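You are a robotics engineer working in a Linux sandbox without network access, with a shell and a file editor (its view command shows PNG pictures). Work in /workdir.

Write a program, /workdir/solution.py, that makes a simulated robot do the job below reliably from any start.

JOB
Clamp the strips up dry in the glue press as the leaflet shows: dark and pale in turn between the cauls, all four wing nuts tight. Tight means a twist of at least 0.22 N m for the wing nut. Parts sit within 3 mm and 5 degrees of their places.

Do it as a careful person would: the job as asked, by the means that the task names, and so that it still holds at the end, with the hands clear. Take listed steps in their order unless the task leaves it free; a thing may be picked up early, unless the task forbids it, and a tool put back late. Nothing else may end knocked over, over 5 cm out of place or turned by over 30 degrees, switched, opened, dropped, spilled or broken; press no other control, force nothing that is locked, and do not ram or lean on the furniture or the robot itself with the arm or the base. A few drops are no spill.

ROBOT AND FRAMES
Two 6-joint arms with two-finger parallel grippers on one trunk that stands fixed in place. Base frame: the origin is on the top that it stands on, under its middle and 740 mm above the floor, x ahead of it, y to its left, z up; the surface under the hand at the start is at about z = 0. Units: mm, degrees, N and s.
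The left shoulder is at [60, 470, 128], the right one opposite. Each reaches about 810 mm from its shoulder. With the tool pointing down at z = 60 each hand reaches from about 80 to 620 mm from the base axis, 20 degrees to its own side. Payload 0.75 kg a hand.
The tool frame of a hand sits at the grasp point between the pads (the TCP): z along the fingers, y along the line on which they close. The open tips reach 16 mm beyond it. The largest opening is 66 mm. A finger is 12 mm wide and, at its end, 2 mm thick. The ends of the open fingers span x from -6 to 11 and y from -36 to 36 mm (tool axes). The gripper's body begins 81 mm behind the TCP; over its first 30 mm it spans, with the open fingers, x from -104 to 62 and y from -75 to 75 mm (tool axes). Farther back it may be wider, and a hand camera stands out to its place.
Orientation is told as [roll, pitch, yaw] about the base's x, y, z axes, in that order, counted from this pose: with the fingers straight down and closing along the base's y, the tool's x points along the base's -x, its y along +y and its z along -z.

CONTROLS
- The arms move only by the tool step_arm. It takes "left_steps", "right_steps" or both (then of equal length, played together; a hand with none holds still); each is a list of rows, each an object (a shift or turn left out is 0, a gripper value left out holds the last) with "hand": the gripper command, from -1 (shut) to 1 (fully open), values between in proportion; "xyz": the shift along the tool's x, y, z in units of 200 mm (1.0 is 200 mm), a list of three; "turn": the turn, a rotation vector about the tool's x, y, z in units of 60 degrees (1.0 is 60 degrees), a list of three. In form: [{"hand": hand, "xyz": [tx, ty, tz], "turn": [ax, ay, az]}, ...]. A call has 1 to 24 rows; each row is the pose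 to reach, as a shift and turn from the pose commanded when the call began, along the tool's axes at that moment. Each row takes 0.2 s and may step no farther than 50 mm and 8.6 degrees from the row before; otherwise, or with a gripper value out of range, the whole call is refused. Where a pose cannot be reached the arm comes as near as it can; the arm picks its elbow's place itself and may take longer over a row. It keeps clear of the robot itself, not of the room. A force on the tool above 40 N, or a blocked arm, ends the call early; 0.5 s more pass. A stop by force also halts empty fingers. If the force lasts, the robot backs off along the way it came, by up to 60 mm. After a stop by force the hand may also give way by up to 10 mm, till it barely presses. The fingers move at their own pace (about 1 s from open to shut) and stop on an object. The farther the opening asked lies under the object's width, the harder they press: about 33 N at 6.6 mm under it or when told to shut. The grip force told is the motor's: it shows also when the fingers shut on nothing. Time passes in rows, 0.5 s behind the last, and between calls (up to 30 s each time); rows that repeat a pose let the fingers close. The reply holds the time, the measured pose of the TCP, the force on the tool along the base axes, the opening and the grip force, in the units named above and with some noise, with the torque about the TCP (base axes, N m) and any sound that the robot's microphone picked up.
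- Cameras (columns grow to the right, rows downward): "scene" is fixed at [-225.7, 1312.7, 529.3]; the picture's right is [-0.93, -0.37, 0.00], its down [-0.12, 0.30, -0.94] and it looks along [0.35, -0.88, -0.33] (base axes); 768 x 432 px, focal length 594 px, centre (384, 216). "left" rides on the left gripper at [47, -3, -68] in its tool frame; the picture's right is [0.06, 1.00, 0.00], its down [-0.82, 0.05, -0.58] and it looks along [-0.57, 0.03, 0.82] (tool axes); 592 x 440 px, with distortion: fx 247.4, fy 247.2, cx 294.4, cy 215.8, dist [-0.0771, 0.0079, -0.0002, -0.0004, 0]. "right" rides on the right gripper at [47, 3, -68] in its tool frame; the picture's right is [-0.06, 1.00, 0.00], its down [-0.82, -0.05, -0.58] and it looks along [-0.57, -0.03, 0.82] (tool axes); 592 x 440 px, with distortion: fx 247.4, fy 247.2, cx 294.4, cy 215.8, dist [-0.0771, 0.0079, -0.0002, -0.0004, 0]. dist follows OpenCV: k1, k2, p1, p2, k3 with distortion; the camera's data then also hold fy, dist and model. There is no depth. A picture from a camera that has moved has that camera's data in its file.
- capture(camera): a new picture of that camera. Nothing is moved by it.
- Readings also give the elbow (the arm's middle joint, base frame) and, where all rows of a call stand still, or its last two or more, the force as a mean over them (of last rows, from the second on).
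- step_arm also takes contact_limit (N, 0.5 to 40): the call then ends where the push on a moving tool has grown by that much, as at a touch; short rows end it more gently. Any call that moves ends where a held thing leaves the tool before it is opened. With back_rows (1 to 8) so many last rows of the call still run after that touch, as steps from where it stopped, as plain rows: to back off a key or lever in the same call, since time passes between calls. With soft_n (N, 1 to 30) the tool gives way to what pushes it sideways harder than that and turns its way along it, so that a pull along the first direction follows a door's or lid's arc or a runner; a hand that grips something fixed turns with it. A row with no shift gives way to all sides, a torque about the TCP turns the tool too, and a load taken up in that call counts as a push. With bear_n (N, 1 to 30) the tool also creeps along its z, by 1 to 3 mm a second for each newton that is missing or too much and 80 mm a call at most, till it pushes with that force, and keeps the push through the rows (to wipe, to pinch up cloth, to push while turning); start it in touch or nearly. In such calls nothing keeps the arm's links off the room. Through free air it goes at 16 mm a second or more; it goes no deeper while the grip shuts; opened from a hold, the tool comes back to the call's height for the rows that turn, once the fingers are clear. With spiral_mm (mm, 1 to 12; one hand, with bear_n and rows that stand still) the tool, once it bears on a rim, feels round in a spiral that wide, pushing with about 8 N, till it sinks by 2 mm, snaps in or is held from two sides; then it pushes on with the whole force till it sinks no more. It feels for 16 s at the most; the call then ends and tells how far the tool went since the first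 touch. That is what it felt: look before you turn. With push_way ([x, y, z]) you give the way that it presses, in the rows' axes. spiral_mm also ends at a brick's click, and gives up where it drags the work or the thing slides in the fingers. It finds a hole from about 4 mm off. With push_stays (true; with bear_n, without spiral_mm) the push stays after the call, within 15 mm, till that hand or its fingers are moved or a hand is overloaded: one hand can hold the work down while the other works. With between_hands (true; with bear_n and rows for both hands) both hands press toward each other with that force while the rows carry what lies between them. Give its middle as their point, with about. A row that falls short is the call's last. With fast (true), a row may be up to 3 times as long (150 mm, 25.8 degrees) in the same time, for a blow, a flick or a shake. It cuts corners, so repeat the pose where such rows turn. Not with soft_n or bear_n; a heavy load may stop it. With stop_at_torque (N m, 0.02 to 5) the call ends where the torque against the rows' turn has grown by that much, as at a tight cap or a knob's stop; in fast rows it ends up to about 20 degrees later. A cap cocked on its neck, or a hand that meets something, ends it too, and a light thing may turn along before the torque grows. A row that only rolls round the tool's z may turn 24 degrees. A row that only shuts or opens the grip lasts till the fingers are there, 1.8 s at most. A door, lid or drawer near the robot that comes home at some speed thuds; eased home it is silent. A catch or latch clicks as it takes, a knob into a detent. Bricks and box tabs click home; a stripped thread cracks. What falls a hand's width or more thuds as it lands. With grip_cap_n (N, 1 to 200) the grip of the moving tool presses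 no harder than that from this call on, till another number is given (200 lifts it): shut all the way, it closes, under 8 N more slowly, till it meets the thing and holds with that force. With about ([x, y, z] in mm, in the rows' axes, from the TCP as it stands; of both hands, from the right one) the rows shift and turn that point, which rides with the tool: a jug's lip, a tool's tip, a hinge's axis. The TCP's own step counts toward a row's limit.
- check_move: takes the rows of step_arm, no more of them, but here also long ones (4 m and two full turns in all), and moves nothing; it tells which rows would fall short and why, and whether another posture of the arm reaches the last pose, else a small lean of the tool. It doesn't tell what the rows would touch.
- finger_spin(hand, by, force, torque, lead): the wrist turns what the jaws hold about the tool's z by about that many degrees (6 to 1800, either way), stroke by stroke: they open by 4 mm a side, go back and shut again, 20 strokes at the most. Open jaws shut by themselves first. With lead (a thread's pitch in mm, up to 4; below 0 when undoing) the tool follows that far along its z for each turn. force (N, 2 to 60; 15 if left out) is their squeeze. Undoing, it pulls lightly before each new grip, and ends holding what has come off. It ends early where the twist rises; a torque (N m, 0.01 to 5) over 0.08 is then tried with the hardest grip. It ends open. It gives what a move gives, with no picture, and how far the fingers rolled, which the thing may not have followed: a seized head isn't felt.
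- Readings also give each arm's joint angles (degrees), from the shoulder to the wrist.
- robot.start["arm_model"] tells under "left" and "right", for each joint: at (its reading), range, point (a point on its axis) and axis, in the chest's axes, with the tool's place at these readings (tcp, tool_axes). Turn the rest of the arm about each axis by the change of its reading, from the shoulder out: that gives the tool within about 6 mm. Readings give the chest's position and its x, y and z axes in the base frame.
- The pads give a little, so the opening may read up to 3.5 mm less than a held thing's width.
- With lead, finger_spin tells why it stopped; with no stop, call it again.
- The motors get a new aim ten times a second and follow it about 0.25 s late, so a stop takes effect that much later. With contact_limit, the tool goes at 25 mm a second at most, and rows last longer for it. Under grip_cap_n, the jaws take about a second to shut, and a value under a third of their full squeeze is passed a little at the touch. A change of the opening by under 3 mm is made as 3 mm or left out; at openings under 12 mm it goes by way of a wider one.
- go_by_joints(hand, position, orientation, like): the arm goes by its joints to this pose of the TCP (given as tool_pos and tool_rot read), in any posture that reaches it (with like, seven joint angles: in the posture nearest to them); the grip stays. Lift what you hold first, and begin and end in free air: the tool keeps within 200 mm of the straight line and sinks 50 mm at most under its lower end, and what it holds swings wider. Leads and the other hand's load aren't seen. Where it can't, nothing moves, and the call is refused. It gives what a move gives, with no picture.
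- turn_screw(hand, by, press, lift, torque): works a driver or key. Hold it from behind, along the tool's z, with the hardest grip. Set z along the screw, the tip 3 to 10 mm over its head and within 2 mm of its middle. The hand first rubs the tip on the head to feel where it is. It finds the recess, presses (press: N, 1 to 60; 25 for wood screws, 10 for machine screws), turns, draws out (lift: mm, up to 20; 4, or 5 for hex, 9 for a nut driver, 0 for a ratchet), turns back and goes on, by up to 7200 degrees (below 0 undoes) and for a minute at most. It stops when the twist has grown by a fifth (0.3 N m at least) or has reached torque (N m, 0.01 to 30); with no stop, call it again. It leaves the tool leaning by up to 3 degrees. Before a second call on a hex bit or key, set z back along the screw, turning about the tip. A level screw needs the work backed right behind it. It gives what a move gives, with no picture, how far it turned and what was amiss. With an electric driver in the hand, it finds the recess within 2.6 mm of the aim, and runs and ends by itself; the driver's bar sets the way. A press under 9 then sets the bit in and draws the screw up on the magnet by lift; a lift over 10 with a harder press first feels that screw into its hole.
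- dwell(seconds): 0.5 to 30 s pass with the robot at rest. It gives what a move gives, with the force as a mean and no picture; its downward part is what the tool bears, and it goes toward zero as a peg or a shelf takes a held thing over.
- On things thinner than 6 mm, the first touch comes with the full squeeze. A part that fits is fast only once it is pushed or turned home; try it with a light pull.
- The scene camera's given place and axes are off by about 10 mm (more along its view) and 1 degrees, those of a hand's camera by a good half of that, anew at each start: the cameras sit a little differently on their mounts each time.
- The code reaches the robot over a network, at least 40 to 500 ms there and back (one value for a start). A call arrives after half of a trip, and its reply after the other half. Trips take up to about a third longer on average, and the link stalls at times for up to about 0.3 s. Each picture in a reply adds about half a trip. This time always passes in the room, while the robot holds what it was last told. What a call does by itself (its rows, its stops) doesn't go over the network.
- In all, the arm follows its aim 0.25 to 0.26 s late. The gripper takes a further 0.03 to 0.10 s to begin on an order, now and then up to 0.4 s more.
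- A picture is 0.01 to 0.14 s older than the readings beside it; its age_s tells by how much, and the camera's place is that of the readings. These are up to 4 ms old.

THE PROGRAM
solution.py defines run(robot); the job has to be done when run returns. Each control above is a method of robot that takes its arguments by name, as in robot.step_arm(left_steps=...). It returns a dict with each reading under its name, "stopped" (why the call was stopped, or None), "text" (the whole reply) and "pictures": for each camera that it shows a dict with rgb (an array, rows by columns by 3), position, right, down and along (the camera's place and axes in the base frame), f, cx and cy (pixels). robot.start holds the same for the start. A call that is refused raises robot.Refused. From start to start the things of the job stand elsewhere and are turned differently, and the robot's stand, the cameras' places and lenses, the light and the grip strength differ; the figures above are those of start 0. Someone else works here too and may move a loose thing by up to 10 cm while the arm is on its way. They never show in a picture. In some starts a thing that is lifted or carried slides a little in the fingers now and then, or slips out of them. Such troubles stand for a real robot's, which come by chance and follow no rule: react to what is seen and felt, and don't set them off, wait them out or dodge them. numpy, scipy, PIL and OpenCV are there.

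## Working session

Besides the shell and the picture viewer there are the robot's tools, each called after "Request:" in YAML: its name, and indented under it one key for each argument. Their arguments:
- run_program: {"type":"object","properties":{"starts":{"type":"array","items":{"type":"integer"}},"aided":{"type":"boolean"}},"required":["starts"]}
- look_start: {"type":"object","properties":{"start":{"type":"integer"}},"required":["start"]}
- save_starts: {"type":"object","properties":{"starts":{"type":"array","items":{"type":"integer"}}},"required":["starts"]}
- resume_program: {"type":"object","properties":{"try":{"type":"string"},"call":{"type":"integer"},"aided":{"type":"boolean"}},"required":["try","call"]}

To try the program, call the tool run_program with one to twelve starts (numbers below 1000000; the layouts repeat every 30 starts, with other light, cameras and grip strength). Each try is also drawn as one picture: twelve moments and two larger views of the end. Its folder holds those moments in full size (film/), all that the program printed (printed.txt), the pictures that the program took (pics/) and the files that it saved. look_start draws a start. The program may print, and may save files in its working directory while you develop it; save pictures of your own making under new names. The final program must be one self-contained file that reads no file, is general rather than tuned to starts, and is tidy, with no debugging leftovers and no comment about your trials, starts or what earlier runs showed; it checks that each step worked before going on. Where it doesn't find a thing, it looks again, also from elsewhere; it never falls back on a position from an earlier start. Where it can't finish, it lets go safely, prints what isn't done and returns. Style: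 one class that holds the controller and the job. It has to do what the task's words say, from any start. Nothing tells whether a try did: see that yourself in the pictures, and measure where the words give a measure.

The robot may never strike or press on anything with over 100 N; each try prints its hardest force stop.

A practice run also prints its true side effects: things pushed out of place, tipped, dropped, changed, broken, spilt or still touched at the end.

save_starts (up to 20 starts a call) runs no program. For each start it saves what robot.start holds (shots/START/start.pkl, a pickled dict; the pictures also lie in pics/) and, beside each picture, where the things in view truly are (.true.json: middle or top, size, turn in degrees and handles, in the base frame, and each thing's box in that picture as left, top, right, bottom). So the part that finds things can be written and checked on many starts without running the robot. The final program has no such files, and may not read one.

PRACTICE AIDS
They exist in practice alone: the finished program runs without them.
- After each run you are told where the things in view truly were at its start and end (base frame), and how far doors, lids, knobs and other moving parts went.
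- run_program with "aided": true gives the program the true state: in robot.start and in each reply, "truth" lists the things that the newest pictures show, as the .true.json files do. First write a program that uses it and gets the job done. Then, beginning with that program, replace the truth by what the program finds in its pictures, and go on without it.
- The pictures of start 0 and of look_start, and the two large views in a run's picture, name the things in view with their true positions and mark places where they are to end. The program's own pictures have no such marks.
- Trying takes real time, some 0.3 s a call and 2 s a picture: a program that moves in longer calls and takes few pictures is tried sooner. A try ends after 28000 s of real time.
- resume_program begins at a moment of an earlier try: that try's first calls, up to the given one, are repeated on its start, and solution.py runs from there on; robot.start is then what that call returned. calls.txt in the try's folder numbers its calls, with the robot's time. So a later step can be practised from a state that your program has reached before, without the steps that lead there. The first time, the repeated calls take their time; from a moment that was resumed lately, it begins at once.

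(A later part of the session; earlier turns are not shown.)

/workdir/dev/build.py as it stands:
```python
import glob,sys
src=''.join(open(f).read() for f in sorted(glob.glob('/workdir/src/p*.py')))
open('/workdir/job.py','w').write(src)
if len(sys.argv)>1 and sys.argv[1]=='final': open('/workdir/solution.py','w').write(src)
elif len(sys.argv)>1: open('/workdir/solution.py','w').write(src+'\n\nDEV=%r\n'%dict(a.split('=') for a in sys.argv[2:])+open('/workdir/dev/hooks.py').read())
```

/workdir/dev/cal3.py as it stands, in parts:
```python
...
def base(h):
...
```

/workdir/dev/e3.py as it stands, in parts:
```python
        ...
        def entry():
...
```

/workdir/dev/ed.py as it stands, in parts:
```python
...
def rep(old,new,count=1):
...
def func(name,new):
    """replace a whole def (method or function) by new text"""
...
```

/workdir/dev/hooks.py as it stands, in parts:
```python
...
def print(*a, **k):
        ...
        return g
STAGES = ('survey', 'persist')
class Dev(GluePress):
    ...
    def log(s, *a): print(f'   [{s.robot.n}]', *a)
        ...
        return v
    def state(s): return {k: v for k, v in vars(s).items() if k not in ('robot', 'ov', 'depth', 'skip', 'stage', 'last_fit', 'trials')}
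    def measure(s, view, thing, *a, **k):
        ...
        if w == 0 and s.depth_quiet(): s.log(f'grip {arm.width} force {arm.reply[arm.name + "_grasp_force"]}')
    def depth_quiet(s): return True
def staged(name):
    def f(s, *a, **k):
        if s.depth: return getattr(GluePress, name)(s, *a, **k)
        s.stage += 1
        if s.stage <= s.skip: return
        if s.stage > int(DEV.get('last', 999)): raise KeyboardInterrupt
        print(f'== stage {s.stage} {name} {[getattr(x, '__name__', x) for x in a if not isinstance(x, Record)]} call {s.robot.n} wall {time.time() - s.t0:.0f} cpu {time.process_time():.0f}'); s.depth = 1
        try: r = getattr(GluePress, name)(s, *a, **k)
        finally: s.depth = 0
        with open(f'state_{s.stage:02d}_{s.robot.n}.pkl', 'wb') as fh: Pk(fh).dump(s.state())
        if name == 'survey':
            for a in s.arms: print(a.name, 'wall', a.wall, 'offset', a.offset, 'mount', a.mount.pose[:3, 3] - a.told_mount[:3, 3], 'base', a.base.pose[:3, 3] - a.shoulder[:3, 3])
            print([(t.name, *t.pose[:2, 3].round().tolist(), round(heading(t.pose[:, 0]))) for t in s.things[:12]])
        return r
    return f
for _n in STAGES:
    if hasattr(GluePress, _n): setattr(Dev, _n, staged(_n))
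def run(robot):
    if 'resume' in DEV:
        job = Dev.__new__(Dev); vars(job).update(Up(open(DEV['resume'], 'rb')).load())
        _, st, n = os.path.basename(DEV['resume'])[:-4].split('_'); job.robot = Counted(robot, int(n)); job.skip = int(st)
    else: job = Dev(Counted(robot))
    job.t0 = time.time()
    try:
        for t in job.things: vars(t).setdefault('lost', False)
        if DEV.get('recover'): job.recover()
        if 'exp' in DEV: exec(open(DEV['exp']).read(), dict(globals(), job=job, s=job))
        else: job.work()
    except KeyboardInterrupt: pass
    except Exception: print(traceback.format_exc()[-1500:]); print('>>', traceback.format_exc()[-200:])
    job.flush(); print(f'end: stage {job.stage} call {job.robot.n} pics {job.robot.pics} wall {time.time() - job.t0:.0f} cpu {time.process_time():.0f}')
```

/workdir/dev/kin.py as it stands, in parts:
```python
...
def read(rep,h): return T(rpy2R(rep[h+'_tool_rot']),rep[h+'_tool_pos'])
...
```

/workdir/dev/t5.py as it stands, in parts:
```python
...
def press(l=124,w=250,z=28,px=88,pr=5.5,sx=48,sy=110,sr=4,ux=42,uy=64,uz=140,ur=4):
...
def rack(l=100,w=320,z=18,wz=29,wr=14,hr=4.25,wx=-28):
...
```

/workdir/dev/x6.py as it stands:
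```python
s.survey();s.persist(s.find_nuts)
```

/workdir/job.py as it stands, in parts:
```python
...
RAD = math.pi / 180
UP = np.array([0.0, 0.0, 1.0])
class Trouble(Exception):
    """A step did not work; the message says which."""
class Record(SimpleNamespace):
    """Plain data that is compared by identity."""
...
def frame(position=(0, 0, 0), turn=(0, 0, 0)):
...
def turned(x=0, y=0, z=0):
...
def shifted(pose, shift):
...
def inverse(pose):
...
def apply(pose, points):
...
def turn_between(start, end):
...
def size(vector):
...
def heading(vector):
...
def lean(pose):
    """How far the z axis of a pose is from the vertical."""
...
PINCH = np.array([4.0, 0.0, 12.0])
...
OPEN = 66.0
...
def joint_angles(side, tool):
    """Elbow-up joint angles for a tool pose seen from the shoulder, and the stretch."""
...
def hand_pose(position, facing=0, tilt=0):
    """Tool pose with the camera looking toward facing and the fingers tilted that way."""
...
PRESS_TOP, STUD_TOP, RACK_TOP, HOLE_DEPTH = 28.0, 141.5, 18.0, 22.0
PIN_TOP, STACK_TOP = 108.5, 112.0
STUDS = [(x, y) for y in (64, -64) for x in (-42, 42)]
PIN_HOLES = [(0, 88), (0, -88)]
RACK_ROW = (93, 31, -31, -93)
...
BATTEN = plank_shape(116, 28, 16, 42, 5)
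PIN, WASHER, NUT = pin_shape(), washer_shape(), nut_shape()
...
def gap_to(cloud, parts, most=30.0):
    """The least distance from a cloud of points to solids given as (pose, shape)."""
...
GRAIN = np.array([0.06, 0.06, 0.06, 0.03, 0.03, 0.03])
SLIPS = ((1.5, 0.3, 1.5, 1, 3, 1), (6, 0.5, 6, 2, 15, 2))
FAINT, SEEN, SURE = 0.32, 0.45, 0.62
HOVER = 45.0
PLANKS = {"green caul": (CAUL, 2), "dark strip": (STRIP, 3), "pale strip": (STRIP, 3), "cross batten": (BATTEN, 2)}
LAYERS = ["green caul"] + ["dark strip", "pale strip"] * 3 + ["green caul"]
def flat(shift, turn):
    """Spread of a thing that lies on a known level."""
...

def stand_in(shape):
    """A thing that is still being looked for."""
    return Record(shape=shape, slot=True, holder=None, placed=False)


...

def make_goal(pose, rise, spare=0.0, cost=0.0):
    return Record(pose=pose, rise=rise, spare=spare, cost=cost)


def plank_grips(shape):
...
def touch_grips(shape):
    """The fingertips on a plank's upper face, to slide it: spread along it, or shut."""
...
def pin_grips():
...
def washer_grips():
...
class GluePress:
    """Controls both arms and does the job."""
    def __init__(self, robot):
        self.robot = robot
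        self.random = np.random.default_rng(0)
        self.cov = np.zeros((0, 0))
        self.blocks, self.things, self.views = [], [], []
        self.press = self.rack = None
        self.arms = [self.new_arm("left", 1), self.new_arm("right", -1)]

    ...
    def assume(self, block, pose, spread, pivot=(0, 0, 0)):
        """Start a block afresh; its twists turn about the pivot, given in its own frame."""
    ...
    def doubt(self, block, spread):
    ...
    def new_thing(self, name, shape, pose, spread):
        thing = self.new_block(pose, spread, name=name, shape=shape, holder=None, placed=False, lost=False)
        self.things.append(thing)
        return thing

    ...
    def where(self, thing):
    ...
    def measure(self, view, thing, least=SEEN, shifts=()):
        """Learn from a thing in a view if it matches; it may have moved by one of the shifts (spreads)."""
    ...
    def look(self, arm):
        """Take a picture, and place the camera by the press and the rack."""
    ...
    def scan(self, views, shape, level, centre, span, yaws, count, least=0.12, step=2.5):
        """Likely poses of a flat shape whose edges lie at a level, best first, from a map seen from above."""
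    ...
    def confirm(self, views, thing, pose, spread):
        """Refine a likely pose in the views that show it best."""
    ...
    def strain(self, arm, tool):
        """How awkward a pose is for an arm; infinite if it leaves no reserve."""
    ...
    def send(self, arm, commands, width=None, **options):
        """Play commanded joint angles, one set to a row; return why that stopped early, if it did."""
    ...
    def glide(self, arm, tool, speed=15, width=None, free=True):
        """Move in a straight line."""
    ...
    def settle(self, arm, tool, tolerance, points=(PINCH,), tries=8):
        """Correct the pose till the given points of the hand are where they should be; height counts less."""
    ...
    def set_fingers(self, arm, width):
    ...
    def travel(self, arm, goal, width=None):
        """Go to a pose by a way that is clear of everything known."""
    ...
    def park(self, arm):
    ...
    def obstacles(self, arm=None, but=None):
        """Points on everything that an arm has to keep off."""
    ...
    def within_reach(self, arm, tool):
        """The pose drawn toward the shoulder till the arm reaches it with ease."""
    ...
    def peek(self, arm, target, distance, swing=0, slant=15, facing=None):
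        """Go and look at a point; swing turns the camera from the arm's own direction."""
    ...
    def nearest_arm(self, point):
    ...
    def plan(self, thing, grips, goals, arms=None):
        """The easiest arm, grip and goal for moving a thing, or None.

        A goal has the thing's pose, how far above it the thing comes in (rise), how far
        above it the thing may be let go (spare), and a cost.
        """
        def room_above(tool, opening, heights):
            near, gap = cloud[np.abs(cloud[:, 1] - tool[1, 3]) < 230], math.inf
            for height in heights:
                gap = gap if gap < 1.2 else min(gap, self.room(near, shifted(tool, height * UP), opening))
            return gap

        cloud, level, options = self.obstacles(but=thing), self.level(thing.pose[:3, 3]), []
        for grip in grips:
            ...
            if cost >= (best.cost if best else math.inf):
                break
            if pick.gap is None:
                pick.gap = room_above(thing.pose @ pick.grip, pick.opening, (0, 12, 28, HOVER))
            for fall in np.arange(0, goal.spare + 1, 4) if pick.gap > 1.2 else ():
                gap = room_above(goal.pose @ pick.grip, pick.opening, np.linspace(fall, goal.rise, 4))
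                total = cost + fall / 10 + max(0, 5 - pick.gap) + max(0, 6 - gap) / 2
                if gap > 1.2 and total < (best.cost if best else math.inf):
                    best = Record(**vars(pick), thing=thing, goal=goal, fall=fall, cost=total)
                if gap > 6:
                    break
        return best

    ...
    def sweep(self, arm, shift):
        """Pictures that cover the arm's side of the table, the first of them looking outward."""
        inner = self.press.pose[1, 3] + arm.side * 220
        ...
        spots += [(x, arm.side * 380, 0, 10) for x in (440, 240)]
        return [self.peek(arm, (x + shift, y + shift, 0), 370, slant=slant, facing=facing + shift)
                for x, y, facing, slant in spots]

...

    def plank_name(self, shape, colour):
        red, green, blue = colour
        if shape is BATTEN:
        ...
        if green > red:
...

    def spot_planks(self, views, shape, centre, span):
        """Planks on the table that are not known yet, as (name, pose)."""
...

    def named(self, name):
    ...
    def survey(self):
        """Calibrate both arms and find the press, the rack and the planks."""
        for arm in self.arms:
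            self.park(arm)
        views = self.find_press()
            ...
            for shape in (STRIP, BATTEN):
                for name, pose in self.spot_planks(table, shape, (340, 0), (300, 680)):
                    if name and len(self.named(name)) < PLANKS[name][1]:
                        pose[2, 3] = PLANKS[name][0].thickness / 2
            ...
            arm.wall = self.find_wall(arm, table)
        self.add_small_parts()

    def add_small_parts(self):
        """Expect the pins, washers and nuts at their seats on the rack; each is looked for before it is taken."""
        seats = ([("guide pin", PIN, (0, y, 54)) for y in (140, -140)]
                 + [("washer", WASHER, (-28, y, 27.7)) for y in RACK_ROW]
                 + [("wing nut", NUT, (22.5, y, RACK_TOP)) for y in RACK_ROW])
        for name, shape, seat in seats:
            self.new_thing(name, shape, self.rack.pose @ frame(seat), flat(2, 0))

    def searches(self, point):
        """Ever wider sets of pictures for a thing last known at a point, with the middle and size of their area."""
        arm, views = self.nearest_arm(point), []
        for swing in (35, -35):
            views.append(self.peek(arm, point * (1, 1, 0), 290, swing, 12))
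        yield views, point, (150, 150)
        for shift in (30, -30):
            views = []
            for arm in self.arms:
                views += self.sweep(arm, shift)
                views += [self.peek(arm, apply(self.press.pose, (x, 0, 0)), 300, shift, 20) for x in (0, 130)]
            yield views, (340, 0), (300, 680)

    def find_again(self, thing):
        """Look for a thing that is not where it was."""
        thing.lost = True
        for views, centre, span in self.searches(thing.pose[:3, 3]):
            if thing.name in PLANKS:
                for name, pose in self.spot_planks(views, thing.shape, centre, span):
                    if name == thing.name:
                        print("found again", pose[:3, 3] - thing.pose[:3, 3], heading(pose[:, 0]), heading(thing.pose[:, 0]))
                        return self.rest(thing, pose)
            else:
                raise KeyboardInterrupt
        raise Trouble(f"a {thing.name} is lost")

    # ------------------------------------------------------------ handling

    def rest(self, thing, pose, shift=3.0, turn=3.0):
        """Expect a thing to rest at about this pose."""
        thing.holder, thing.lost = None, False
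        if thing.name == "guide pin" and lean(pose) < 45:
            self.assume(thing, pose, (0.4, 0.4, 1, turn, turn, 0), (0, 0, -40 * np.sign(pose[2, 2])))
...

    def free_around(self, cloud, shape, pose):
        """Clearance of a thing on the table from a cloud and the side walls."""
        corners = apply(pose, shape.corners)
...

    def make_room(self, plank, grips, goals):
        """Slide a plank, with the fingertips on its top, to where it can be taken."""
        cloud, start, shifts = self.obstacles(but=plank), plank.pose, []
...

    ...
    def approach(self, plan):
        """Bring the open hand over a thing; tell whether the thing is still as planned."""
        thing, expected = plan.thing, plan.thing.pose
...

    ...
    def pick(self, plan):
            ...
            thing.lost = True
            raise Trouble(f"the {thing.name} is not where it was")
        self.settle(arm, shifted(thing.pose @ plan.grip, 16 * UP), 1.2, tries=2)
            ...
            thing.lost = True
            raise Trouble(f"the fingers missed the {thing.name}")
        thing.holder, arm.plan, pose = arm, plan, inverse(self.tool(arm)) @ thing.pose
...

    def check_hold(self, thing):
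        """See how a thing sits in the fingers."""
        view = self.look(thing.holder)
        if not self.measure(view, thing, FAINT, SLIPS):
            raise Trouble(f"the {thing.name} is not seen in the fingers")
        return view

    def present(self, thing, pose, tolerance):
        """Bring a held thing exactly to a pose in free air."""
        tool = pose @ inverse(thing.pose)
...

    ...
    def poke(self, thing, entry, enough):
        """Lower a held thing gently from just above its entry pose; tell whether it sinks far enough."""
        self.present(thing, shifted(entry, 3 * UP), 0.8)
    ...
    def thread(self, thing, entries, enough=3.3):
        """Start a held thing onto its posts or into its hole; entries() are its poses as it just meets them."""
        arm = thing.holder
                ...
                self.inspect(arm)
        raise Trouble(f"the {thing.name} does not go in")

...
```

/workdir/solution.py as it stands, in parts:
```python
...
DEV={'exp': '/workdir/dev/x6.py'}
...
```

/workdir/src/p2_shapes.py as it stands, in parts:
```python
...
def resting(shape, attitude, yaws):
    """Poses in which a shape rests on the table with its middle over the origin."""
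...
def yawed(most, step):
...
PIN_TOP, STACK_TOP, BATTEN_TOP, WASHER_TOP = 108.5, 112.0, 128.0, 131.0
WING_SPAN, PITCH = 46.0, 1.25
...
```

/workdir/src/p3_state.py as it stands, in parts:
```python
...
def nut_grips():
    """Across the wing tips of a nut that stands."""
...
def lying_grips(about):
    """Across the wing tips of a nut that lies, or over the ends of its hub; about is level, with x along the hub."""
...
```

```bash
cd /workdir/dev; cat > e11.py <<'E'
from ed import *
import re
func('plank_name','''
    def identify(self, views, thing, pose, spread):
        """The name and the pose of what the views show of this shape near a pose; no name if nothing."""
        fit = self.confirm(views, thing, pose, spread)
        if thing.shape in SMALL_PARTS:
            return SMALL_PARTS[thing.shape] if fit.match > FAIR and fit.count > 30 else None, fit
        colour = self.colour(fit.views, thing, fit.pose)
        if fit.match < (SEEN if thing.placed else SURE) or fit.count < 40 or colour is None:
            return None, fit
        return plank_name(thing.shape, colour), fit
''')
func('spot_planks','''
    def spot(self, views, shape, centre, span, levels, spread):
        """Names and poses of the things of a shape in an area that are not known yet, the surest first."""
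        def is_new(pose):
            return all(size(apply(pose, shape.centre) - point) > 20 for point in taken)

        taken = [apply(thing.pose, thing.shape.centre) for thing in self.things if not (thing.holder or thing.lost)]
        step, found = 1.25 if shape in SMALL_PARTS else 2.5, []
        for level in levels:
            poses = self.scan(views, shape, [shifted(rest, level * UP) for rest in shape.rests], centre, span, 12, 0.1, step)
            found += [self.identify(views, stand_in(shape), pose, spread) for pose in poses if is_new(pose)]
        for name, fit in sorted(found, key=lambda each: -each[1].match):
            if name and is_new(fit.pose):
                taken.append(apply(fit.pose, shape.centre))
                yield name, fit.pose
''')
rep('''                for name, pose in self.spot_planks(table, shape, (340, 0), (300, 680)):
                    if name and len(''','''                for name, pose in self.spot(table, shape, *WHOLE_TABLE, [0], (2, 2, 1, 0.1, 0.1, 2)):
                    if len(''')
rep('''        """Calibrate both arms and find the press, the rack and the planks."""
''','''        """Calibrate both arms and find the press, the rack and the planks."""
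        self.things, self.press, self.rack = [], None, None
''')
rep('FAINT, SEEN, SURE = 0.32, 0.45, 0.62\nHOVER = 45.0\n','FAINT, SEEN, FAIR, SURE = 0.32, 0.45, 0.5, 0.62\nHOVER = 45.0\nTIGHT, TWIST_PER_DEGREE = 0.36, 0.04\nWHOLE_TABLE = (340, 0), (300, 680)\nSMALL_PARTS = {PIN: "guide pin", WASHER: "washer", NUT: "wing nut"}\n')
rep('''def stand_in(shape):''','''def plank_name(shape, colour):
    red, green, blue = colour
    if shape is BATTEN:
        return "cross batten" if red > blue + 15 else None
    if green > red:
        return "green caul"
    return "dark strip" if red - green > 1.1 * (green - blue) else "pale strip"


def stand_in(shape):''')
rep('''holder=None, placed=False, lost=False)
        self.things''','''holder=None, placed=False, lost=False,
                               plan=None)
        self.things''')
rep("self.blocks, self.things, self.views = [], [], []","self.blocks, self.things = [], []")
func('add_small_parts','''
    def add_small_parts(self):
        """Expect the pins and washers at their seats on the rack; each is looked for before it is taken."""
        for shape, seat in [(PIN, (0, y, 54)) for y in (140, -140)] + [(WASHER, (-28, y, 27.7)) for y in RACK_ROW]:
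            self.new_thing(SMALL_PARTS[shape], shape, self.rack.pose @ frame(seat), flat(2, 0))

    def find_nuts(self):
        """Search for the wing nuts, which may stand or lie anywhere on the rack."""
        for y in RACK_ROW[len(self.named("wing nut")):]:
            self.new_thing("wing nut", NUT, self.rack.pose @ frame((22, y, RACK_TOP)), GRAIN).lost = True
        self.find_lost()

    def pictures(self, arm, shots):
        """Views for those of the shots (arguments of peek) that the arm can get to."""
        views = []
        for shot in shots:
            with contextlib.suppress(NoWay):
                views.append(self.peek(arm, *shot))
        return views

    def searches(self, thing):
        """Ever wider sets of views for a lost thing, each with the middle, size and levels of its area."""
        point, small = thing.pose[:3, 3].copy(), thing.shape in SMALL_PARTS
        levels = (0, RACK_TOP + 3, PRESS_TOP) if small else (0, 10, 20)
        if small and self.level(point) == RACK_TOP:
            views = [view for arm in self.arms for view in self.pictures(arm, [
                (apply(self.rack.pose, (15, arm.side * y, 27)), 140, swing, 30) for y, swing in ((100, -30), (35, 30))])]
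            yield views, self.rack.pose[:2, 3], (85, 185), [RACK_TOP]
            yield views, self.rack.pose[:2, 3], (120, 220), levels
        point[2] = min(point[2], 70 if self.level(point) == PRESS_TOP else 10)
        arm = self.nearest_arm(point)
        views = self.pictures(arm, [(point, 190 if small else 290, swing, 12) for swing in (60, 0, -60)])
        yield views, point, (130, 130), levels
        for arm in self.arms if small else ():
            around = [point + 130 * turned(z=angle)[:3, 0] for angle in range(0, 360, 45)]
            views = views + self.pictures(arm, [(spot * (1, 1, 0), 230, 0, 10) for spot in around
                                                if arm.side * spot[1] > -150 and spot[0] > 80])
        if small:
            yield views, point, (280, 280), levels
        for shift in (30, -30):
            views = []
            for arm in self.arms:
                views += self.sweep(arm, shift)
                views += self.pictures(arm, [(apply(self.press.pose, (x, 0, 0)), 300, shift, 20) for x in (0, 130)])
            yield views, *WHOLE_TABLE, levels

    def find_again(self, thing):
        """Search for a thing that is not where it was, and for others of its name that are lost."""
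        thing.lost = True
        leads = [(thing.pose, thing.placed)]
        if thing.plan:
            leads += [(thing.plan.goal.pose, thing.plan.goal.final), (thing.plan.origin, False)]
        for views, centre, span, levels in self.searches(thing):
            for pose, thing.placed in leads if views and thing.shape is not NUT or thing.plan else ():
                name, fit = self.identify(views, thing, pose, (1.5, 1.5, 2, 3, 3, 3))
                if name == thing.name:
                    return self.rest(thing, fit.pose)
            thing.placed = False
            for name, pose in self.spot(views, thing.shape, centre, span, levels, (2, 2, 3, 6, 6, 4)) if views else ():
                lost = [each for each in self.named(name) if each.lost and each.shape is thing.shape]
                if lost:
                    self.rest(min(lost, key=lambda each: size(each.pose[:3, 3] - pose[:3, 3])), pose)
            if not thing.lost:
                return None
        raise Trouble(f"a {thing.name} is lost")

    def find_lost(self):
        for thing in self.things:
            if thing.lost:
                self.find_again(thing)
''')
rep('''        return [self.peek(arm, (x + shift, y + shift, 0), 370, slant=slant, facing=facing + shift)
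                for x, y, facing, slant in spots]''','''        return self.pictures(arm, [((x + shift, y + shift, 0), 370, 0, slant, facing + shift)
                                   for x, y, facing, slant in spots])''')
func('make_goal','''
def make_goal(pose, rise, spare=0.0, cost=0.0, final=True):
    """A place for a thing: it comes in from rise above it, and may be let go up to spare above it."""
    return Record(pose=pose, rise=rise, spare=spare, cost=cost, final=final)
''')
rep('''        """The easiest arm, grip and goal for moving a thing, or None.

        A goal has the thing's pose, how far above it the thing comes in (rise), how far
        above it the thing may be let go (spare), and a cost.
        """''','''        """The easiest arm, grip and goal for moving a thing, or None."""''')
rep("best = Record(**vars(pick), thing=thing, goal=goal, fall=fall, cost=total)","best = Record(**vars(pick), thing=thing, origin=thing.pose, goal=goal, fall=fall, cost=total)")
E
python3 e11.py
cat > ../src/p8_handle.py <<'E'
    # ------------------------------------------------------------ handling

    def rest(self, thing, pose, shift=3.0, turn=3.0):
        """Expect a thing to rest at about this pose."""
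        thing.holder, thing.lost = None, False
        if thing.shape is PIN and lean(pose) < 45:
            pose = pose if pose[2, 2] > 0 else pose @ turned(x=180)
            self.assume(thing, pose, (0.4, 0.4, 1, turn, turn, 0), (0, 0, -40))
        else:
            self.assume(thing, pose, (shift, shift, 0.3, 0.5, 0.5, turn * (thing.shape is not WASHER)), thing.shape.centre)

    def free_around(self, cloud, shape, pose):
        """Clearance of a thing on the table from a cloud and the side walls."""
        corners = apply(pose, shape.corners)
        return min(gap_to(cloud, [(pose, shape)], 45), *(arm.wall - (arm.side * corners[:, 1]).max() for arm in self.arms))

    def table_goals(self, shape, attitudes):
        """Goals for a small part on the barest spot of each arm's side; attitudes are (pose, yaws, cost)."""
        cloud, goals = self.obstacles(), []
        for arm in self.arms:
            spots = [(350 + x, arm.side * (400 + y), 0) for x in range(-120, 121, 30) for y in range(-210, 121, 30)]
            spot = max(spots, key=lambda spot: self.free_around(cloud, shape, frame(spot))
                       - math.hypot(spot[0] - 350, abs(spot[1]) - 400) / 30)
            goals += [make_goal(shifted(pose, spot), 35, 0, cost, False)
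                      for attitude, yaws, cost in attitudes for pose in resting(shape, attitude, yaws)]
        return goals

    def make_room(self, plank, grips, goals):
        """Slide a plank, with the fingertips on its top, to where it can be taken."""
        cloud, start, shifts = self.obstacles(but=plank), plank.pose, []
        least = min(self.free_around(cloud, plank.shape, start), 8) - 1
        for angle in range(0, 360, 30):
            for distance in range(15, 91, 15):
                shift = distance * turned(z=angle)[:3, 0]
                gap = self.free_around(cloud, plank.shape, shifted(start, shift))
                if gap < least:
                    break
                shifts.append((distance / 5 - gap, shift))
        for _, shift in sorted(shifts, key=lambda option: option[0])[:10]:
            plank.pose = shifted(start, shift)
            then = self.plan(plank, grips, goals)
            plank.pose = start
            plan = then and then.gap > 3 and self.plan(plank, touch_grips(plank.shape),
                                                       [make_goal(shifted(start, shift), 30)])
            if plan:
                if self.approach(plan):
                    self.slide(plan, shift)
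                return True
        return False

    def slide(self, plan, shift):
        arm, plank = plan.arm, plan.thing
        tool = shifted(plank.pose @ plan.grip, -6 * UP)
        self.glide(arm, shifted(tool, 14 * UP))
        self.glide(arm, tool, 8, free=False)
        self.glide(arm, shifted(tool, 1.1 * shift), 6, free=False)
        self.rise(arm, HOVER)
        self.rest(plank, shifted(plank.pose, 0.7 * shift), 0.4 * size(shift), 6)
        if not self.measure(self.look(arm), plank):
            self.find_again(plank)

    def rise(self, arm, height):
        self.glide(arm, self.within_reach(arm, shifted(self.tool(arm), height * UP)), 12)

    def approach(self, plan):
        """Bring the open hand over a thing; tell whether the thing is still as planned."""
        thing, expected = plan.thing, plan.thing.pose
        self.travel(plan.arm, shifted(expected @ plan.grip, HOVER * UP), plan.opening)
        self.rest(thing, expected)
        if not self.measure(self.look(plan.arm), thing):
            self.find_again(thing)
            return False
        return size(thing.pose[:3, 3] - expected[:3, 3]) < 5 and size(turn_between(expected, thing.pose)) < 6

    def choose(self, name, ways):
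        """Plan for the handiest thing of a name that can be taken; None after making room for one."""
        things = sorted((thing for thing in self.named(name) if not thing.placed),
                        key=lambda thing: size(thing.pose[:3, 3] - self.press.pose[:3, 3]) + 10 * lean(thing.pose))
        tight = None
        for thing in things:
            plan = self.plan(thing, *ways(thing))
            if plan and (plan.gap > 2.5 or name not in PLANKS):
                return plan
            tight = tight or plan
        if name in PLANKS and any(self.make_room(thing, *ways(thing)) for thing in things):
            return None
        if tight is None:
            raise Trouble(f"there is no way to take a {name}")
        return tight

    def fetch(self, name, ways):
        """Pick up a thing of a name for its place; ways(thing) gives the grips and the goals."""
        for _ in range(10):
            plan = self.choose(name, ways)
            if plan and self.approach(plan):
                self.pick(plan)
                if plan.goal.final:
                    return plan
                self.put_down(plan)
        raise Trouble(f"the hand did not get a {name}")

    def pick(self, plan):
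        arm, thing = plan.arm, plan.thing
        self.glide(arm, shifted(thing.pose @ plan.grip, 20 * UP), width=plan.opening)
        if not self.measure(self.look(arm), thing):
            thing.lost = True
            raise Trouble(f"the {thing.name} is not where it was")
        tool = thing.pose @ plan.grip
        self.settle(arm, shifted(tool, 16 * UP), 1.2, tries=2)
        self.glide(arm, shifted(tool, 3 * UP), 8)
        self.glide(arm, tool, 8)
        self.settle(arm, tool, 0.8, tries=3)
        if thing.shape is WASHER and thing.pose[2, 3] - self.level(tool[:3, 3]) < 4:
            # A washer that lies flat is only caught with the fingertips right down.
            self.glide(arm, shifted(tool, -2 * UP), 4, free=False)
        self.set_fingers(arm, 0)
        if not -4.5 < arm.width - plan.width < 2.5:
            self.set_fingers(arm, plan.opening)
            thing.lost = True
            raise Trouble(f"the fingers missed the {thing.name}")
        plan.origin, pose = thing.pose, inverse(self.tool(arm)) @ thing.pose
        thing.holder, thing.plan = arm, plan
        self.assume(thing, pose, (0.8, 1, 0.8, 1.5, 1.5, 1.5), apply(inverse(pose), PINCH))
        self.rise(arm, 35)
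        self.check_hold(thing)

    def check_hold(self, thing):
        """See how a thing sits in the fingers."""
        if not self.measure(self.look(thing.holder), thing, FAINT, SLIPS):
            raise Trouble(f"the {thing.name} is not seen in the fingers")

    def present(self, thing, pose, tolerance):
        """Bring a held thing exactly to a pose in free air."""
        tool = pose @ inverse(thing.pose)
        self.glide(thing.holder, tool, 10)
        self.settle(thing.holder, tool, tolerance, apply(thing.pose, thing.shape.keys))

    def lower(self, thing, pose, speed=6):
        self.glide(thing.holder, pose @ inverse(thing.pose), speed, free=False)

    def let_go(self, plan, pose, rise=25):
        self.set_fingers(plan.arm, plan.opening)
        self.rest(plan.thing, pose)
        self.rise(plan.arm, rise)

    def put_down(self, plan):
        """Set a held thing down on the table, and see how it has come to rest."""
        arm, thing, pose = plan.arm, plan.thing, plan.goal.pose
        tool = pose @ plan.grip
        self.travel(arm, shifted(tool, plan.goal.rise * UP))
        self.measure(self.look(arm), thing, FAINT, SLIPS)
        lowest = apply(tool @ thing.pose, thing.shape.corners)[:, 2].min()
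        self.glide(arm, shifted(tool, (8 - lowest) * UP), 10)
        self.glide(arm, shifted(tool, max(0.5 - lowest, -1) * UP), 5, free=False)
        self.let_go(plan, pose)
        if thing.shape is NUT and lean(pose) < 45:
            self.rest(thing, frame(pose[:3, 3] * (1, 1, 0), (0, 0, heading(pose[:, 0]))), 4, 8)
        if not self.measure(self.look(arm), thing, FAIR):
            self.find_again(thing)

    def lay_aside(self, thing):
        """Empty the hand: a plank goes back to where it lay, a small part onto the bare table."""
        plan = thing.plan
        if thing.name in PLANKS:
            goals = [make_goal(plan.origin, HOVER, final=False)]
        else:
            goals = self.table_goals(thing.shape, [(frame() @ plan.origin, range(0, 360, 15), 0)])
        plan.goal = min(goals, key=lambda goal: self.strain(plan.arm, goal.pose @ plan.grip)
                        + self.strain(plan.arm, shifted(goal.pose @ plan.grip, goal.rise * UP)))
        self.put_down(plan)

    def poke(self, thing, entry, enough):
        """Lower a held thing gently from just above its entry pose; tell whether it sinks far enough."""
        self.present(thing, shifted(entry, 3 * UP), 0.8)
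        for push in (5, 8):
            self.lower(thing, shifted(entry, -push * UP), 4)
            self.check_hold(thing)
            sunk = (apply(entry, thing.shape.keys) - apply(self.where(thing), thing.shape.keys))[:, 2]
            if sunk.min() > enough:
                return True
        return False

    def thread(self, thing, entries, enough=3.3):
        """Start a held thing onto its posts or into its hole; entries() are its poses as it just meets them."""
        arm = thing.holder
        for _ in range(6):
            self.travel(arm, shifted(entries()[0], 20 * UP) @ inverse(thing.pose))
            self.check_hold(thing)
            self.present(thing, shifted(entries()[0], 7 * UP), 1.5)
            self.check_hold(thing)
            if all(self.poke(thing, entry, enough) for entry in entries()):
                return
            self.rise(arm, 20)
            if thing.name in LAYERS:
                self.inspect(arm)
        raise Trouble(f"the {thing.name} does not go in")

E
cat > ../src/p9_job.py <<'E'
    # --------------------------------------------------------------- steps

    def at_seat(self, name, seat):
        """The placed thing of this name that is at a seat, or None."""
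        for thing in self.named(name):
            offset = np.abs(thing.pose[:3, 3] - (self.press.pose @ seat)[:3, 3])
            if thing.placed and (offset < (15, 15, 15 if name not in LAYERS else 9)).all():
                return thing
        return None

    def bring(self, name, seat, spins, grips, depth, spare=0.0, entries=None, enough=3.3):
        """Fetch a thing and start it on its way down to a seat on the press, which lies depth below the entry."""
        goals = [make_goal(self.press.pose @ seat @ spin, depth + 22, spare) for spin in spins]
        plan = self.fetch(name, lambda thing: grips(thing, goals))
        seat = inverse(self.press.pose) @ plan.goal.pose
        self.thread(plan.thing, lambda: entries(plan) if entries else [shifted(self.press.pose @ seat, depth * UP)], enough)
        return plan, self.press.pose @ seat

    def leave(self, plan, pose, height, rise=25):
        """Lower a threaded thing to a height over its seat, and let it go."""
        self.lower(plan.thing, shifted(pose, height * UP), 8)
        self.let_go(plan, pose, rise)
        plan.thing.placed = True

    def check_seat(self, view, thing, spread):
        """See that a thing is where it was left; otherwise it counts as lost."""
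        self.assume(thing, thing.pose, spread, thing.pivot)
        if not self.measure(view, thing):
            thing.lost = True
            raise Trouble(f"the {thing.name} is not seen in its place")

    def inspect(self, arm):
        """Look down on the press, and see how the pins stand."""
        view = self.peek(arm, apply(self.press.pose, (0, 0, 100)), 170, slant=10, facing=0)
        for pin in self.named("guide pin"):
            if pin.placed:
                pose = shifted(pin.pose, (PIN_TOP - 51 - pin.pose[2, 3]) * UP)
                self.assume(pin, pose, (0.4, 0.4, 0.15, 1.5, 1.5, 0), (0, 0, -40))
                self.measure(view, pin)
        return view

    def set_pin(self, hole):
        seat = frame((*hole, PIN_TOP - 51))
        if not self.at_seat("guide pin", seat):
            spins = [turned(x=end) @ turned(z=spin) for end in (0, 180) for spin in range(0, 360, 15)]
            plan, pose = self.bring("guide pin", seat, spins, lambda pin, goals: (pin_grips(), goals), HOLE_DEPTH)
            self.leave(plan, pose, -2, 35)
        pin = self.at_seat("guide pin", seat)
        self.check_seat(self.inspect(self.nearest_arm(pin.pose[:3, 3])), pin, (0.4, 0.4, 1, 1.5, 1.5, 0))

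    def pin_entries(self, plan):
        """A plank's poses as it meets the pins: both at once, or one after the other if they splay."""
        keys = plan.thing.shape.keys
        tops = sorted((np.r_[apply(pin.pose, (0, 0, 51))[:2], PIN_TOP] for pin in self.named("guide pin")),
                      key=lambda top: -top @ plan.goal.pose[:3, 0])
        level = turned(z=heading(tops[0] - tops[1]))
        if abs(size(tops[0] - tops[1]) - size(keys[0] - keys[1])) < 1.5:
            return [shifted(level, np.mean(tops - apply(level, keys), 0))]
        slanted = [level @ turned(y=slant) for slant in (3.5, 2.5)]
        return [shifted(pose, top - apply(pose, key)) for pose, top, key in zip(slanted, tops, keys)]

    def stack(self, name, level):
        shape = PLANKS[name][0]
        seat = frame((0, 0, level + shape.thickness / 2), (0, 0, 90))
        if not self.at_seat(name, seat):
            plan, pose = self.bring(name, seat, (turned(), turned(z=180)), lambda plank, goals: (plank_grips(shape), goals),
                                    PIN_TOP - level, min(32, PIN_TOP - level - 8), self.pin_entries)
            self.leave(plan, pose, plan.fall - 1)
        plank = self.at_seat(name, seat)
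        self.check_seat(self.inspect(self.nearest_arm(plank.pose[:3, 3])), plank, (1, 1, 2, 1, 1, 0.5))
        self.rest(plank, self.press.pose @ seat, 1, 0.5)

    def lay_batten(self, y):
        seat = frame((0, y, STACK_TOP + BATTEN.thickness / 2))
        if not self.at_seat("cross batten", seat):
            plan, pose = self.bring("cross batten", seat, (turned(), turned(z=180)),
                                    lambda batten, goals: (plank_grips(BATTEN), goals), STUD_TOP - STACK_TOP, 12)
            self.leave(plan, pose, plan.fall - 1)
        batten = self.at_seat("cross batten", seat)
        arm = self.nearest_arm(batten.pose[:3, 3])
        self.check_seat(self.peek(arm, batten.pose[:3, 3], 150, facing=-90 * arm.side), batten, (1, 1, 2, 1, 1, 1))
        self.rest(batten, self.press.pose @ seat, 1, 1)

    def set_washer(self, stud):
        seat = frame((*stud, (BATTEN_TOP + WASHER_TOP) / 2))
        if not self.at_seat("washer", seat):
            plan, pose = self.bring("washer", seat, yawed(180, 15), lambda washer, goals: (washer_grips(), goals),
                                    STUD_TOP - BATTEN_TOP)
            self.leave(plan, pose, 2)
            self.check_seat(self.look(plan.arm), plan.thing, (0.5, 0.5, 2, 1, 1, 0))
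        self.rest(self.at_seat("washer", seat), self.press.pose @ seat, 0.5)

    def nut_ways(self, nut, goals):
        """A nut that stands goes to its stud; one that lies is stood up on the table, or first laid there."""
        tipped = math.acos(min(1.0, nut.pose[2, 2])) / RAD
        if tipped < 45:
            return nut_grips(), goals
        lying = turned(z=-heading(nut.pose[:, 2])) @ shifted(nut.pose, -nut.pose[:3, 3])
        attitudes = [(turned(y=short - tipped) @ lying, range(0, 360, 20), short / 10) for short in (0, 12, 24)]
        return lying_grips(inverse(lying)), self.table_goals(NUT, attitudes + [(lying, range(90, 271, 15), 12)])

    def set_nut(self, stud):
        """Put a nut on a stud and run it down to just over its washer."""
        seat = frame((*stud, STUD_TOP - 4.5))
        if not self.at_seat("wing nut", seat):
            plan, pose = self.bring("wing nut", seat, yawed(180, 15), self.nut_ways, 4.5, enough=2.6)
            self.leave(plan, pose, -1)
        nut = self.at_seat("wing nut", seat)
        nut.stud, nut.drags, nut.arm = stud, [], self.nearest_arm(nut.pose[:3, 3])
        self.assume(nut, nut.pose, (0.5, 0.5, 1.5, 2, 2, 5))
        for _ in range(20):
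            self.reach_wings(nut)
            to_go = (nut.pose[2, 3] - WASHER_TOP - 0.7) / PITCH * 360
            if to_go < 60 and nut.drags:
                return
            self.turn_nut(nut, np.clip(to_go, 30, 180), self.spin)
        raise Trouble("the wing nut does not run down")

    def reach_wings(self, nut):
        """Set the open fingers beside the wing tips of a nut on its stud, with the wrist wound back."""
        def grip():
            centre = np.r_[nut.pose[:2, 3], nut.pose[2, 3] + 19]
            poses = [hand_pose(centre, heading(nut.pose[:, 0]) + facing) for facing in (90, 270)]
            return min(poses, key=lambda pose: abs(joint_angles(arm.side, inverse(arm.base.pose) @ pose)[0][5]
                                                   - arm.offset[5] - arm.side * 70))

        arm = nut.arm
        self.travel(arm, grip(), WING_SPAN + 12)
        view = self.look(arm)
        self.measure(view, self.at_seat("washer", frame((*nut.stud, WASHER_TOP))))
        if not self.measure(view, nut, SEEN, [(0.5, 0.5, 2, 3, 3, 20)]):
            nut.lost = True
            raise Trouble("the wing nut is not seen on its stud")
        self.settle(arm, grip(), 1.0, [np.zeros(3), (0, 15, 0)], 3)

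    def turn_nut(self, nut, angle, way):
        """One clockwise stroke, of the angle at most, made in the given way; return what that tells."""
        arm = nut.arm
        self.set_fingers(arm, 0)
        start, held = arm.q[5], abs(arm.width - WING_SPAN + 1) < 4
        result = way(nut, min(angle, arm.side * start + 162)) if held else None
        self.set_fingers(arm, WING_SPAN + 12)
        nut.went = arm.side * (start - arm.q[5])
        nut.pose = shifted(nut.pose @ turned(z=-nut.went), -nut.went / 360 * PITCH * UP)
        self.doubt(nut, (0.15, 0.15, 0.3, 0.7, 0.7, 6))
        return result

    def roll(self, arm, angles, **options):
        """Turn the wrist clockwise through these angles; return the twist against it."""
        arm.way[5] = -arm.side
        stopped = self.send(arm, [arm.command - arm.side * angle * np.eye(6)[5] for angle in angles], **options)
        return math.inf if stopped else arm.reply[arm.name + "_ft_torque"][2]

    def spin(self, nut, angle):
        """Turn a free nut quickly; the twist that this takes is the wrist's own friction."""
        steps = np.linspace(0, angle, int(angle / 20) + 2)[1:]
        twist = self.roll(nut.arm, np.r_[steps[0] / 2, steps, angle], stop_at_torque=0.25)
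        if twist < math.inf:
            nut.drags.append(twist)

    def creep(self, nut, angle):
        """Turn a nut in small steps; tell whether it got tight."""
        drag, twist = np.median(nut.drags), 0.0
        while angle > 0 and twist < TIGHT:
            step = np.clip((TIGHT + 0.02 - twist) / TWIST_PER_DEGREE, 1.5, 8)
            twist, angle = self.roll(nut.arm, [step, step]) - drag, angle - step
        return TIGHT <= twist < math.inf

    def tighten(self):
        """Draw the nuts down in turn, so that the battens stay level, till a whole round finds all of them tight."""
        nuts = [self.at_seat("wing nut", frame((*stud, WASHER_TOP))) for stud in STUDS]
        for stud, nut in zip(STUDS, nuts):
            if nut is None:
                self.set_nut(stud)
                return self.tighten()
        firm = 0
        for nut in itertools.islice(itertools.cycle(nuts), 60):
            self.reach_wings(nut)
            firm = firm + 1 if self.turn_nut(nut, 100, self.creep) and nut.went < 25 else 0
            if firm == len(nuts):
                return None
        raise Trouble("the wing nuts do not get tight")

    def empty_hands(self):
        """Lay aside what the hands still hold, note what they have lost, and raise them."""
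        for arm in self.arms:
            thing = self.held(arm)
            if thing:
                self.send(arm, [arm.command] * 5)
                if arm.width < thing.plan.width - 6:
                    thing.pose, thing.holder, thing.lost = self.where(thing), None, True
            if arm.at_work:
                self.set_fingers(arm, arm.asked if self.held(arm) else min(OPEN, max(arm.asked, arm.width + 8)))
                with contextlib.suppress(NoWay):
                    self.rise(arm, 30)
            if self.held(arm):
                self.lay_aside(thing)

    def recover(self):
        self.empty_hands()
        self.find_lost()

    def persist(self, step, *arguments):
        """Do a step; after a mishap, put things right and do it again."""
        for attempt in range(6):
            try:
                if attempt:
                    self.recover()
                return step(*arguments)
            except Trouble as trouble:
                if attempt == 5:
                    raise
                print(f"Trying again, as {trouble}.")

    def steps(self):
        """The job in the leaflet's order: words, method and arguments."""
        yield "finding the parts", self.survey
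        for hole in PIN_HOLES:
            yield "guide pins", self.set_pin, hole
        level = PRESS_TOP
        for name in LAYERS:
            yield "stack of cauls and strips", self.stack, name, level
            level += PLANKS[name][0].thickness
        for y in (64, -64):
            yield "cross battens", self.lay_batten, y
        yield "washers", self.find_nuts
        for stud in STUDS:
            yield "washers", self.set_washer, stud
        for stud in STUDS:
            yield "wing nuts", self.set_nut, stud
        yield "tightening", self.tighten

    def work(self):
        steps = list(self.steps())
        try:
            while steps:
                self.persist(*steps[0][1:])
                steps.pop(0)
            print("Done: the strips are clamped up and all four wing nuts are tight.")
        except (Trouble, self.robot.Refused) as trouble:
            print(f"Not done, as {trouble}: {', '.join(dict.fromkeys(step[0] for step in steps))}.")
            with contextlib.suppress(Trouble, self.robot.Refused):
                self.empty_hands()
        for arm in self.arms:
            with contextlib.suppress(Trouble, self.robot.Refused):
                self.park(arm)


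def run(robot):
    GluePress(robot).work()
E
rm ../src/p8_job.py
python3 - <<'E'
import re
s=open('/workdir/dev/hooks.py').read()
s=s.replace("STAGES = ('survey', 'persist')","STAGES = ('persist',)")
s=s.replace("if name == 'survey':","if s.stage == 1:")
s=s.replace("for t in job.things: vars(t).setdefault('lost', False)","for t in job.things: vars(t).setdefault('lost', False); vars(t).setdefault('plan', None)\n        if DEV.get('nonuts'): job.things = [t for t in job.things if t.name != 'wing nut']\n        if 'skip' in DEV: job.skip = int(DEV['skip'])")
s=s.replace("    def depth_quiet(s): return True\n","""    def depth_quiet(s): return True
    def rel(s, t): return (inverse(s.press.pose) @ s.where(t))[:3, 3]
    def poke(s, thing, entry, enough):
        r = super().poke(thing, entry, enough); s.log('poke', r, 'off', s.where(thing)[:3, 3] - entry[:3, 3], 'lean %.1f' % lean(s.where(thing))); return r
    def check_seat(s, view, thing, spread):
        super().check_seat(view, thing, spread); s.log('seated', thing.name, s.rel(thing), 'lean %.1f' % lean(thing.pose))
    def reach_wings(s, nut):
        super().reach_wings(nut); s.log('nut', s.rel(nut), 'head %.0f lean %.1f q6 %.0f' % (heading(nut.pose[:, 0]), lean(nut.pose), nut.arm.q[5]), nut.arm.name)
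    def turn_nut(s, nut, angle, way):
        s.tq = []; r = super().turn_nut(nut, angle, way); s.log('turn %.0f went %.0f' % (angle, nut.went), r, 'drag', np.median(nut.drags or [0]), s.tq); return r
    def roll(s, arm, *a, **k):
        r = super().roll(arm, *a, **k); s.tq.append(r); return r
    def identify(s, views, thing, pose, spread):
        n, f = super().identify(views, thing, pose, spread)
        if s.rack and len(s.things) > 12 and f.match > 0.35: s.log('identify', n, '%.2f n%d' % (f.match, f.count), f.pose[:3, 3], 'lean %.0f' % lean(f.pose))
        return n, f
    def find_again(s, thing):
        s.log('find_again', thing.name, thing.pose[:3, 3]); p = thing.pose; super().find_again(thing)
        if thing.name != 'wing nut' or thing.plan: print('found', thing.name, s.robot.n, 'moved', thing.pose[:3, 3] - p[:3, 3], 'lean %.0f' % lean(thing.pose), 'placed', thing.placed)
""")
s=s.replace("'last_fit', 'trials')","'last_fit', 'trials', 'tq')")
open('/workdir/dev/hooks.py','w').write(s)
E
cat > x7.py <<'E'
s.skip=0;s.stage=18
s.persist(s.find_nuts)
for stud in STUDS: s.persist(s.set_nut,stud)
s.persist(s.tighten)
for a in s.arms: s.park(a)
E
ls ../runs/017_start0/state*; python3 build.py dev resume=/workdir/runs/017_start0/state_17_510.pkl nonuts=1 exp=/workdir/dev/x7.py; python3 -c "import ast;ast.parse(open('/workdir/solution.py').read())"; python3 -m pyflakes ../job.py 2>&1 | head
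```

```text
../runs/017_start0/state_15_463.pkl
../runs/017_start0/state_16_487.pkl
../runs/017_start0/state_17_510.pkl
python3.13: No module named pyflakes
```

```bash
cd /workdir/dev; cat > e12.py <<'E'
from ed import *
func('find_again','''
    def find_again(self, thing):
        """Search for a thing that is not where it was, and for others of its name that are lost."""
        def missing():
            return [each for each in self.named(thing.name) if each.lost]

        thing.lost = True
        for views, centre, span, levels in self.searches(thing):
            for each in missing() if views else ():
                self.follow_leads(views, each)
            if views and missing():
                for name, pose in self.spot(views, thing.shape, centre, span, levels, (2, 2, 3, 6, 6, 4)):
                    if name == thing.name and missing():
                        found = min(missing(), key=lambda each: size(each.pose[:3, 3] - pose[:3, 3]))
                        found.placed = False
                        self.rest(found, pose)
            if not thing.lost:
                return
        raise Trouble(f"a {thing.name} is lost")

    def follow_leads(self, views, thing):
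        """See whether a lost thing is where it last was, where it was to go, or where it came from."""
        leads = [(thing.pose, thing.placed)]
        if thing.plan:
            leads = [(thing.plan.goal.pose, thing.plan.goal.final), (thing.plan.origin, False)] + leads * (not thing.dropped)
        for pose, placed in leads:
            name, fit = self.identify(views, Record(**{**vars(thing), "placed": placed}), pose, (1.5, 1.5, 2, 3, 3, 3))
            if name == thing.name:
                thing.placed = placed
                return self.rest(thing, fit.pose)
        return None
''')
E
python3 - <<'E'
s=open('/workdir/dev/e12.py').read()
s=s.replace('''        leads = [(thing.pose, thing.placed)]
        if thing.plan:
            leads = [(thing.plan.goal.pose, thing.plan.goal.final), (thing.plan.origin, False)] + leads * (not thing.dropped)
''','''        leads = [(thing.pose, thing.placed)]
        if thing.plan and not thing.placed:
            leads = [(thing.plan.goal.pose, thing.plan.goal.final), (thing.plan.origin, False)] + leads
''').replace('''Record(**{**vars(thing), "placed": placed})''','stand_in(thing.shape, placed)')
s+='''
rep("""def stand_in(shape):""","""def stand_in(shape, placed=False):""")
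rep("holder=None, placed=False)","holder=None, placed=placed)")
'''
exec(s)
E
python3 build.py dev resume=/workdir/runs/017_start0/state_17_510.pkl nonuts=1 exp=/workdir/dev/x7.py; python3 -c "import ast;ast.parse(open('/workdir/solution.py').read())"
```

```text
(no output)
```

Request:
resume_program:
  try: "017_start0"
  call: 510

```text
start 0: the program ran to its end; ended at 2496 s after 871 calls; force stops 0; side effects: none; picture: runs/026_start0/film.png
truly, at the start (base frame, mm): green caul middle [263.0, 175.0, 6.0], turned 1.0 degrees; dark strip middle [328.0, 257.0, 5.0], turned 3.0 degrees; pale strip middle [304.0, -261.0, 5.0], turned 4.0 degrees; dark strip middle [298.0, 332.0, 5.0], turned 5.0 degrees; pale strip middle [288.0, -334.0, 5.0], turned 0.0 degrees; dark strip middle [359.0, 498.0, 5.0], turned -117.0 degrees; pale strip middle [293.0, -448.0, 5.0], turned -152.0 degrees; green caul middle [216.0, -178.0, 6.0], turned 4.0 degrees; cross batten middle [338.0, 69.0, 8.0], turned -83.0 degrees; cross batten middle [326.0, -71.0, 8.0], turned -87.0 degrees; guide pin middle [452.0, 140.0, 54.0], turned -89.0 degrees; guide pin middle [455.0, -140.0, 54.0], turned -89.0 degrees; wide washer middle [425.0, 93.0, 28.0], turned -89.0 degrees; wide washer middle [426.0, 31.0, 28.0], turned -89.0 degrees; wide washer middle [426.0, -31.0, 28.0], turned -89.0 degrees; wide washer middle [427.0, -93.0, 28.0], turned -89.0 degrees
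truly, at the end (base frame, mm): green caul middle [243.0, 0.0, 34.0], turned -90.0 degrees; dark strip middle [244.0, 0.0, 45.0], turned -90.0 degrees; pale strip middle [243.0, 0.0, 54.0], turned 90.0 degrees; dark strip middle [244.0, 0.0, 64.0], turned -90.0 degrees; pale strip middle [244.0, 0.0, 74.0], turned 90.0 degrees; dark strip middle [244.0, 0.0, 84.0], turned 90.0 degrees; pale strip middle [243.0, -1.0, 94.0], turned -90.0 degrees; green caul middle [243.0, 1.0, 105.0], turned 90.0 degrees; cross batten middle [243.0, 65.0, 119.0], turned 0.0 degrees; cross batten middle [244.0, -64.0, 119.0], turned -1.0 degrees; guide pin middle [243.0, 88.0, 57.0], turned -57.0 degrees; wide washer middle [201.0, 65.0, 128.0], turned 28.0 degrees; wide washer middle [285.0, 64.0, 128.0], turned -26.0 degrees; wide washer middle [201.0, -65.0, 128.0], turned -157.0 degrees; wide washer middle [285.0, -65.0, 128.0], turned 152.0 degrees; wing nut middle [201.0, -64.0, 141.0], turned 15.0 degrees
end: stage 24 call 1381 pics 100 wall 1065 cpu 85
```

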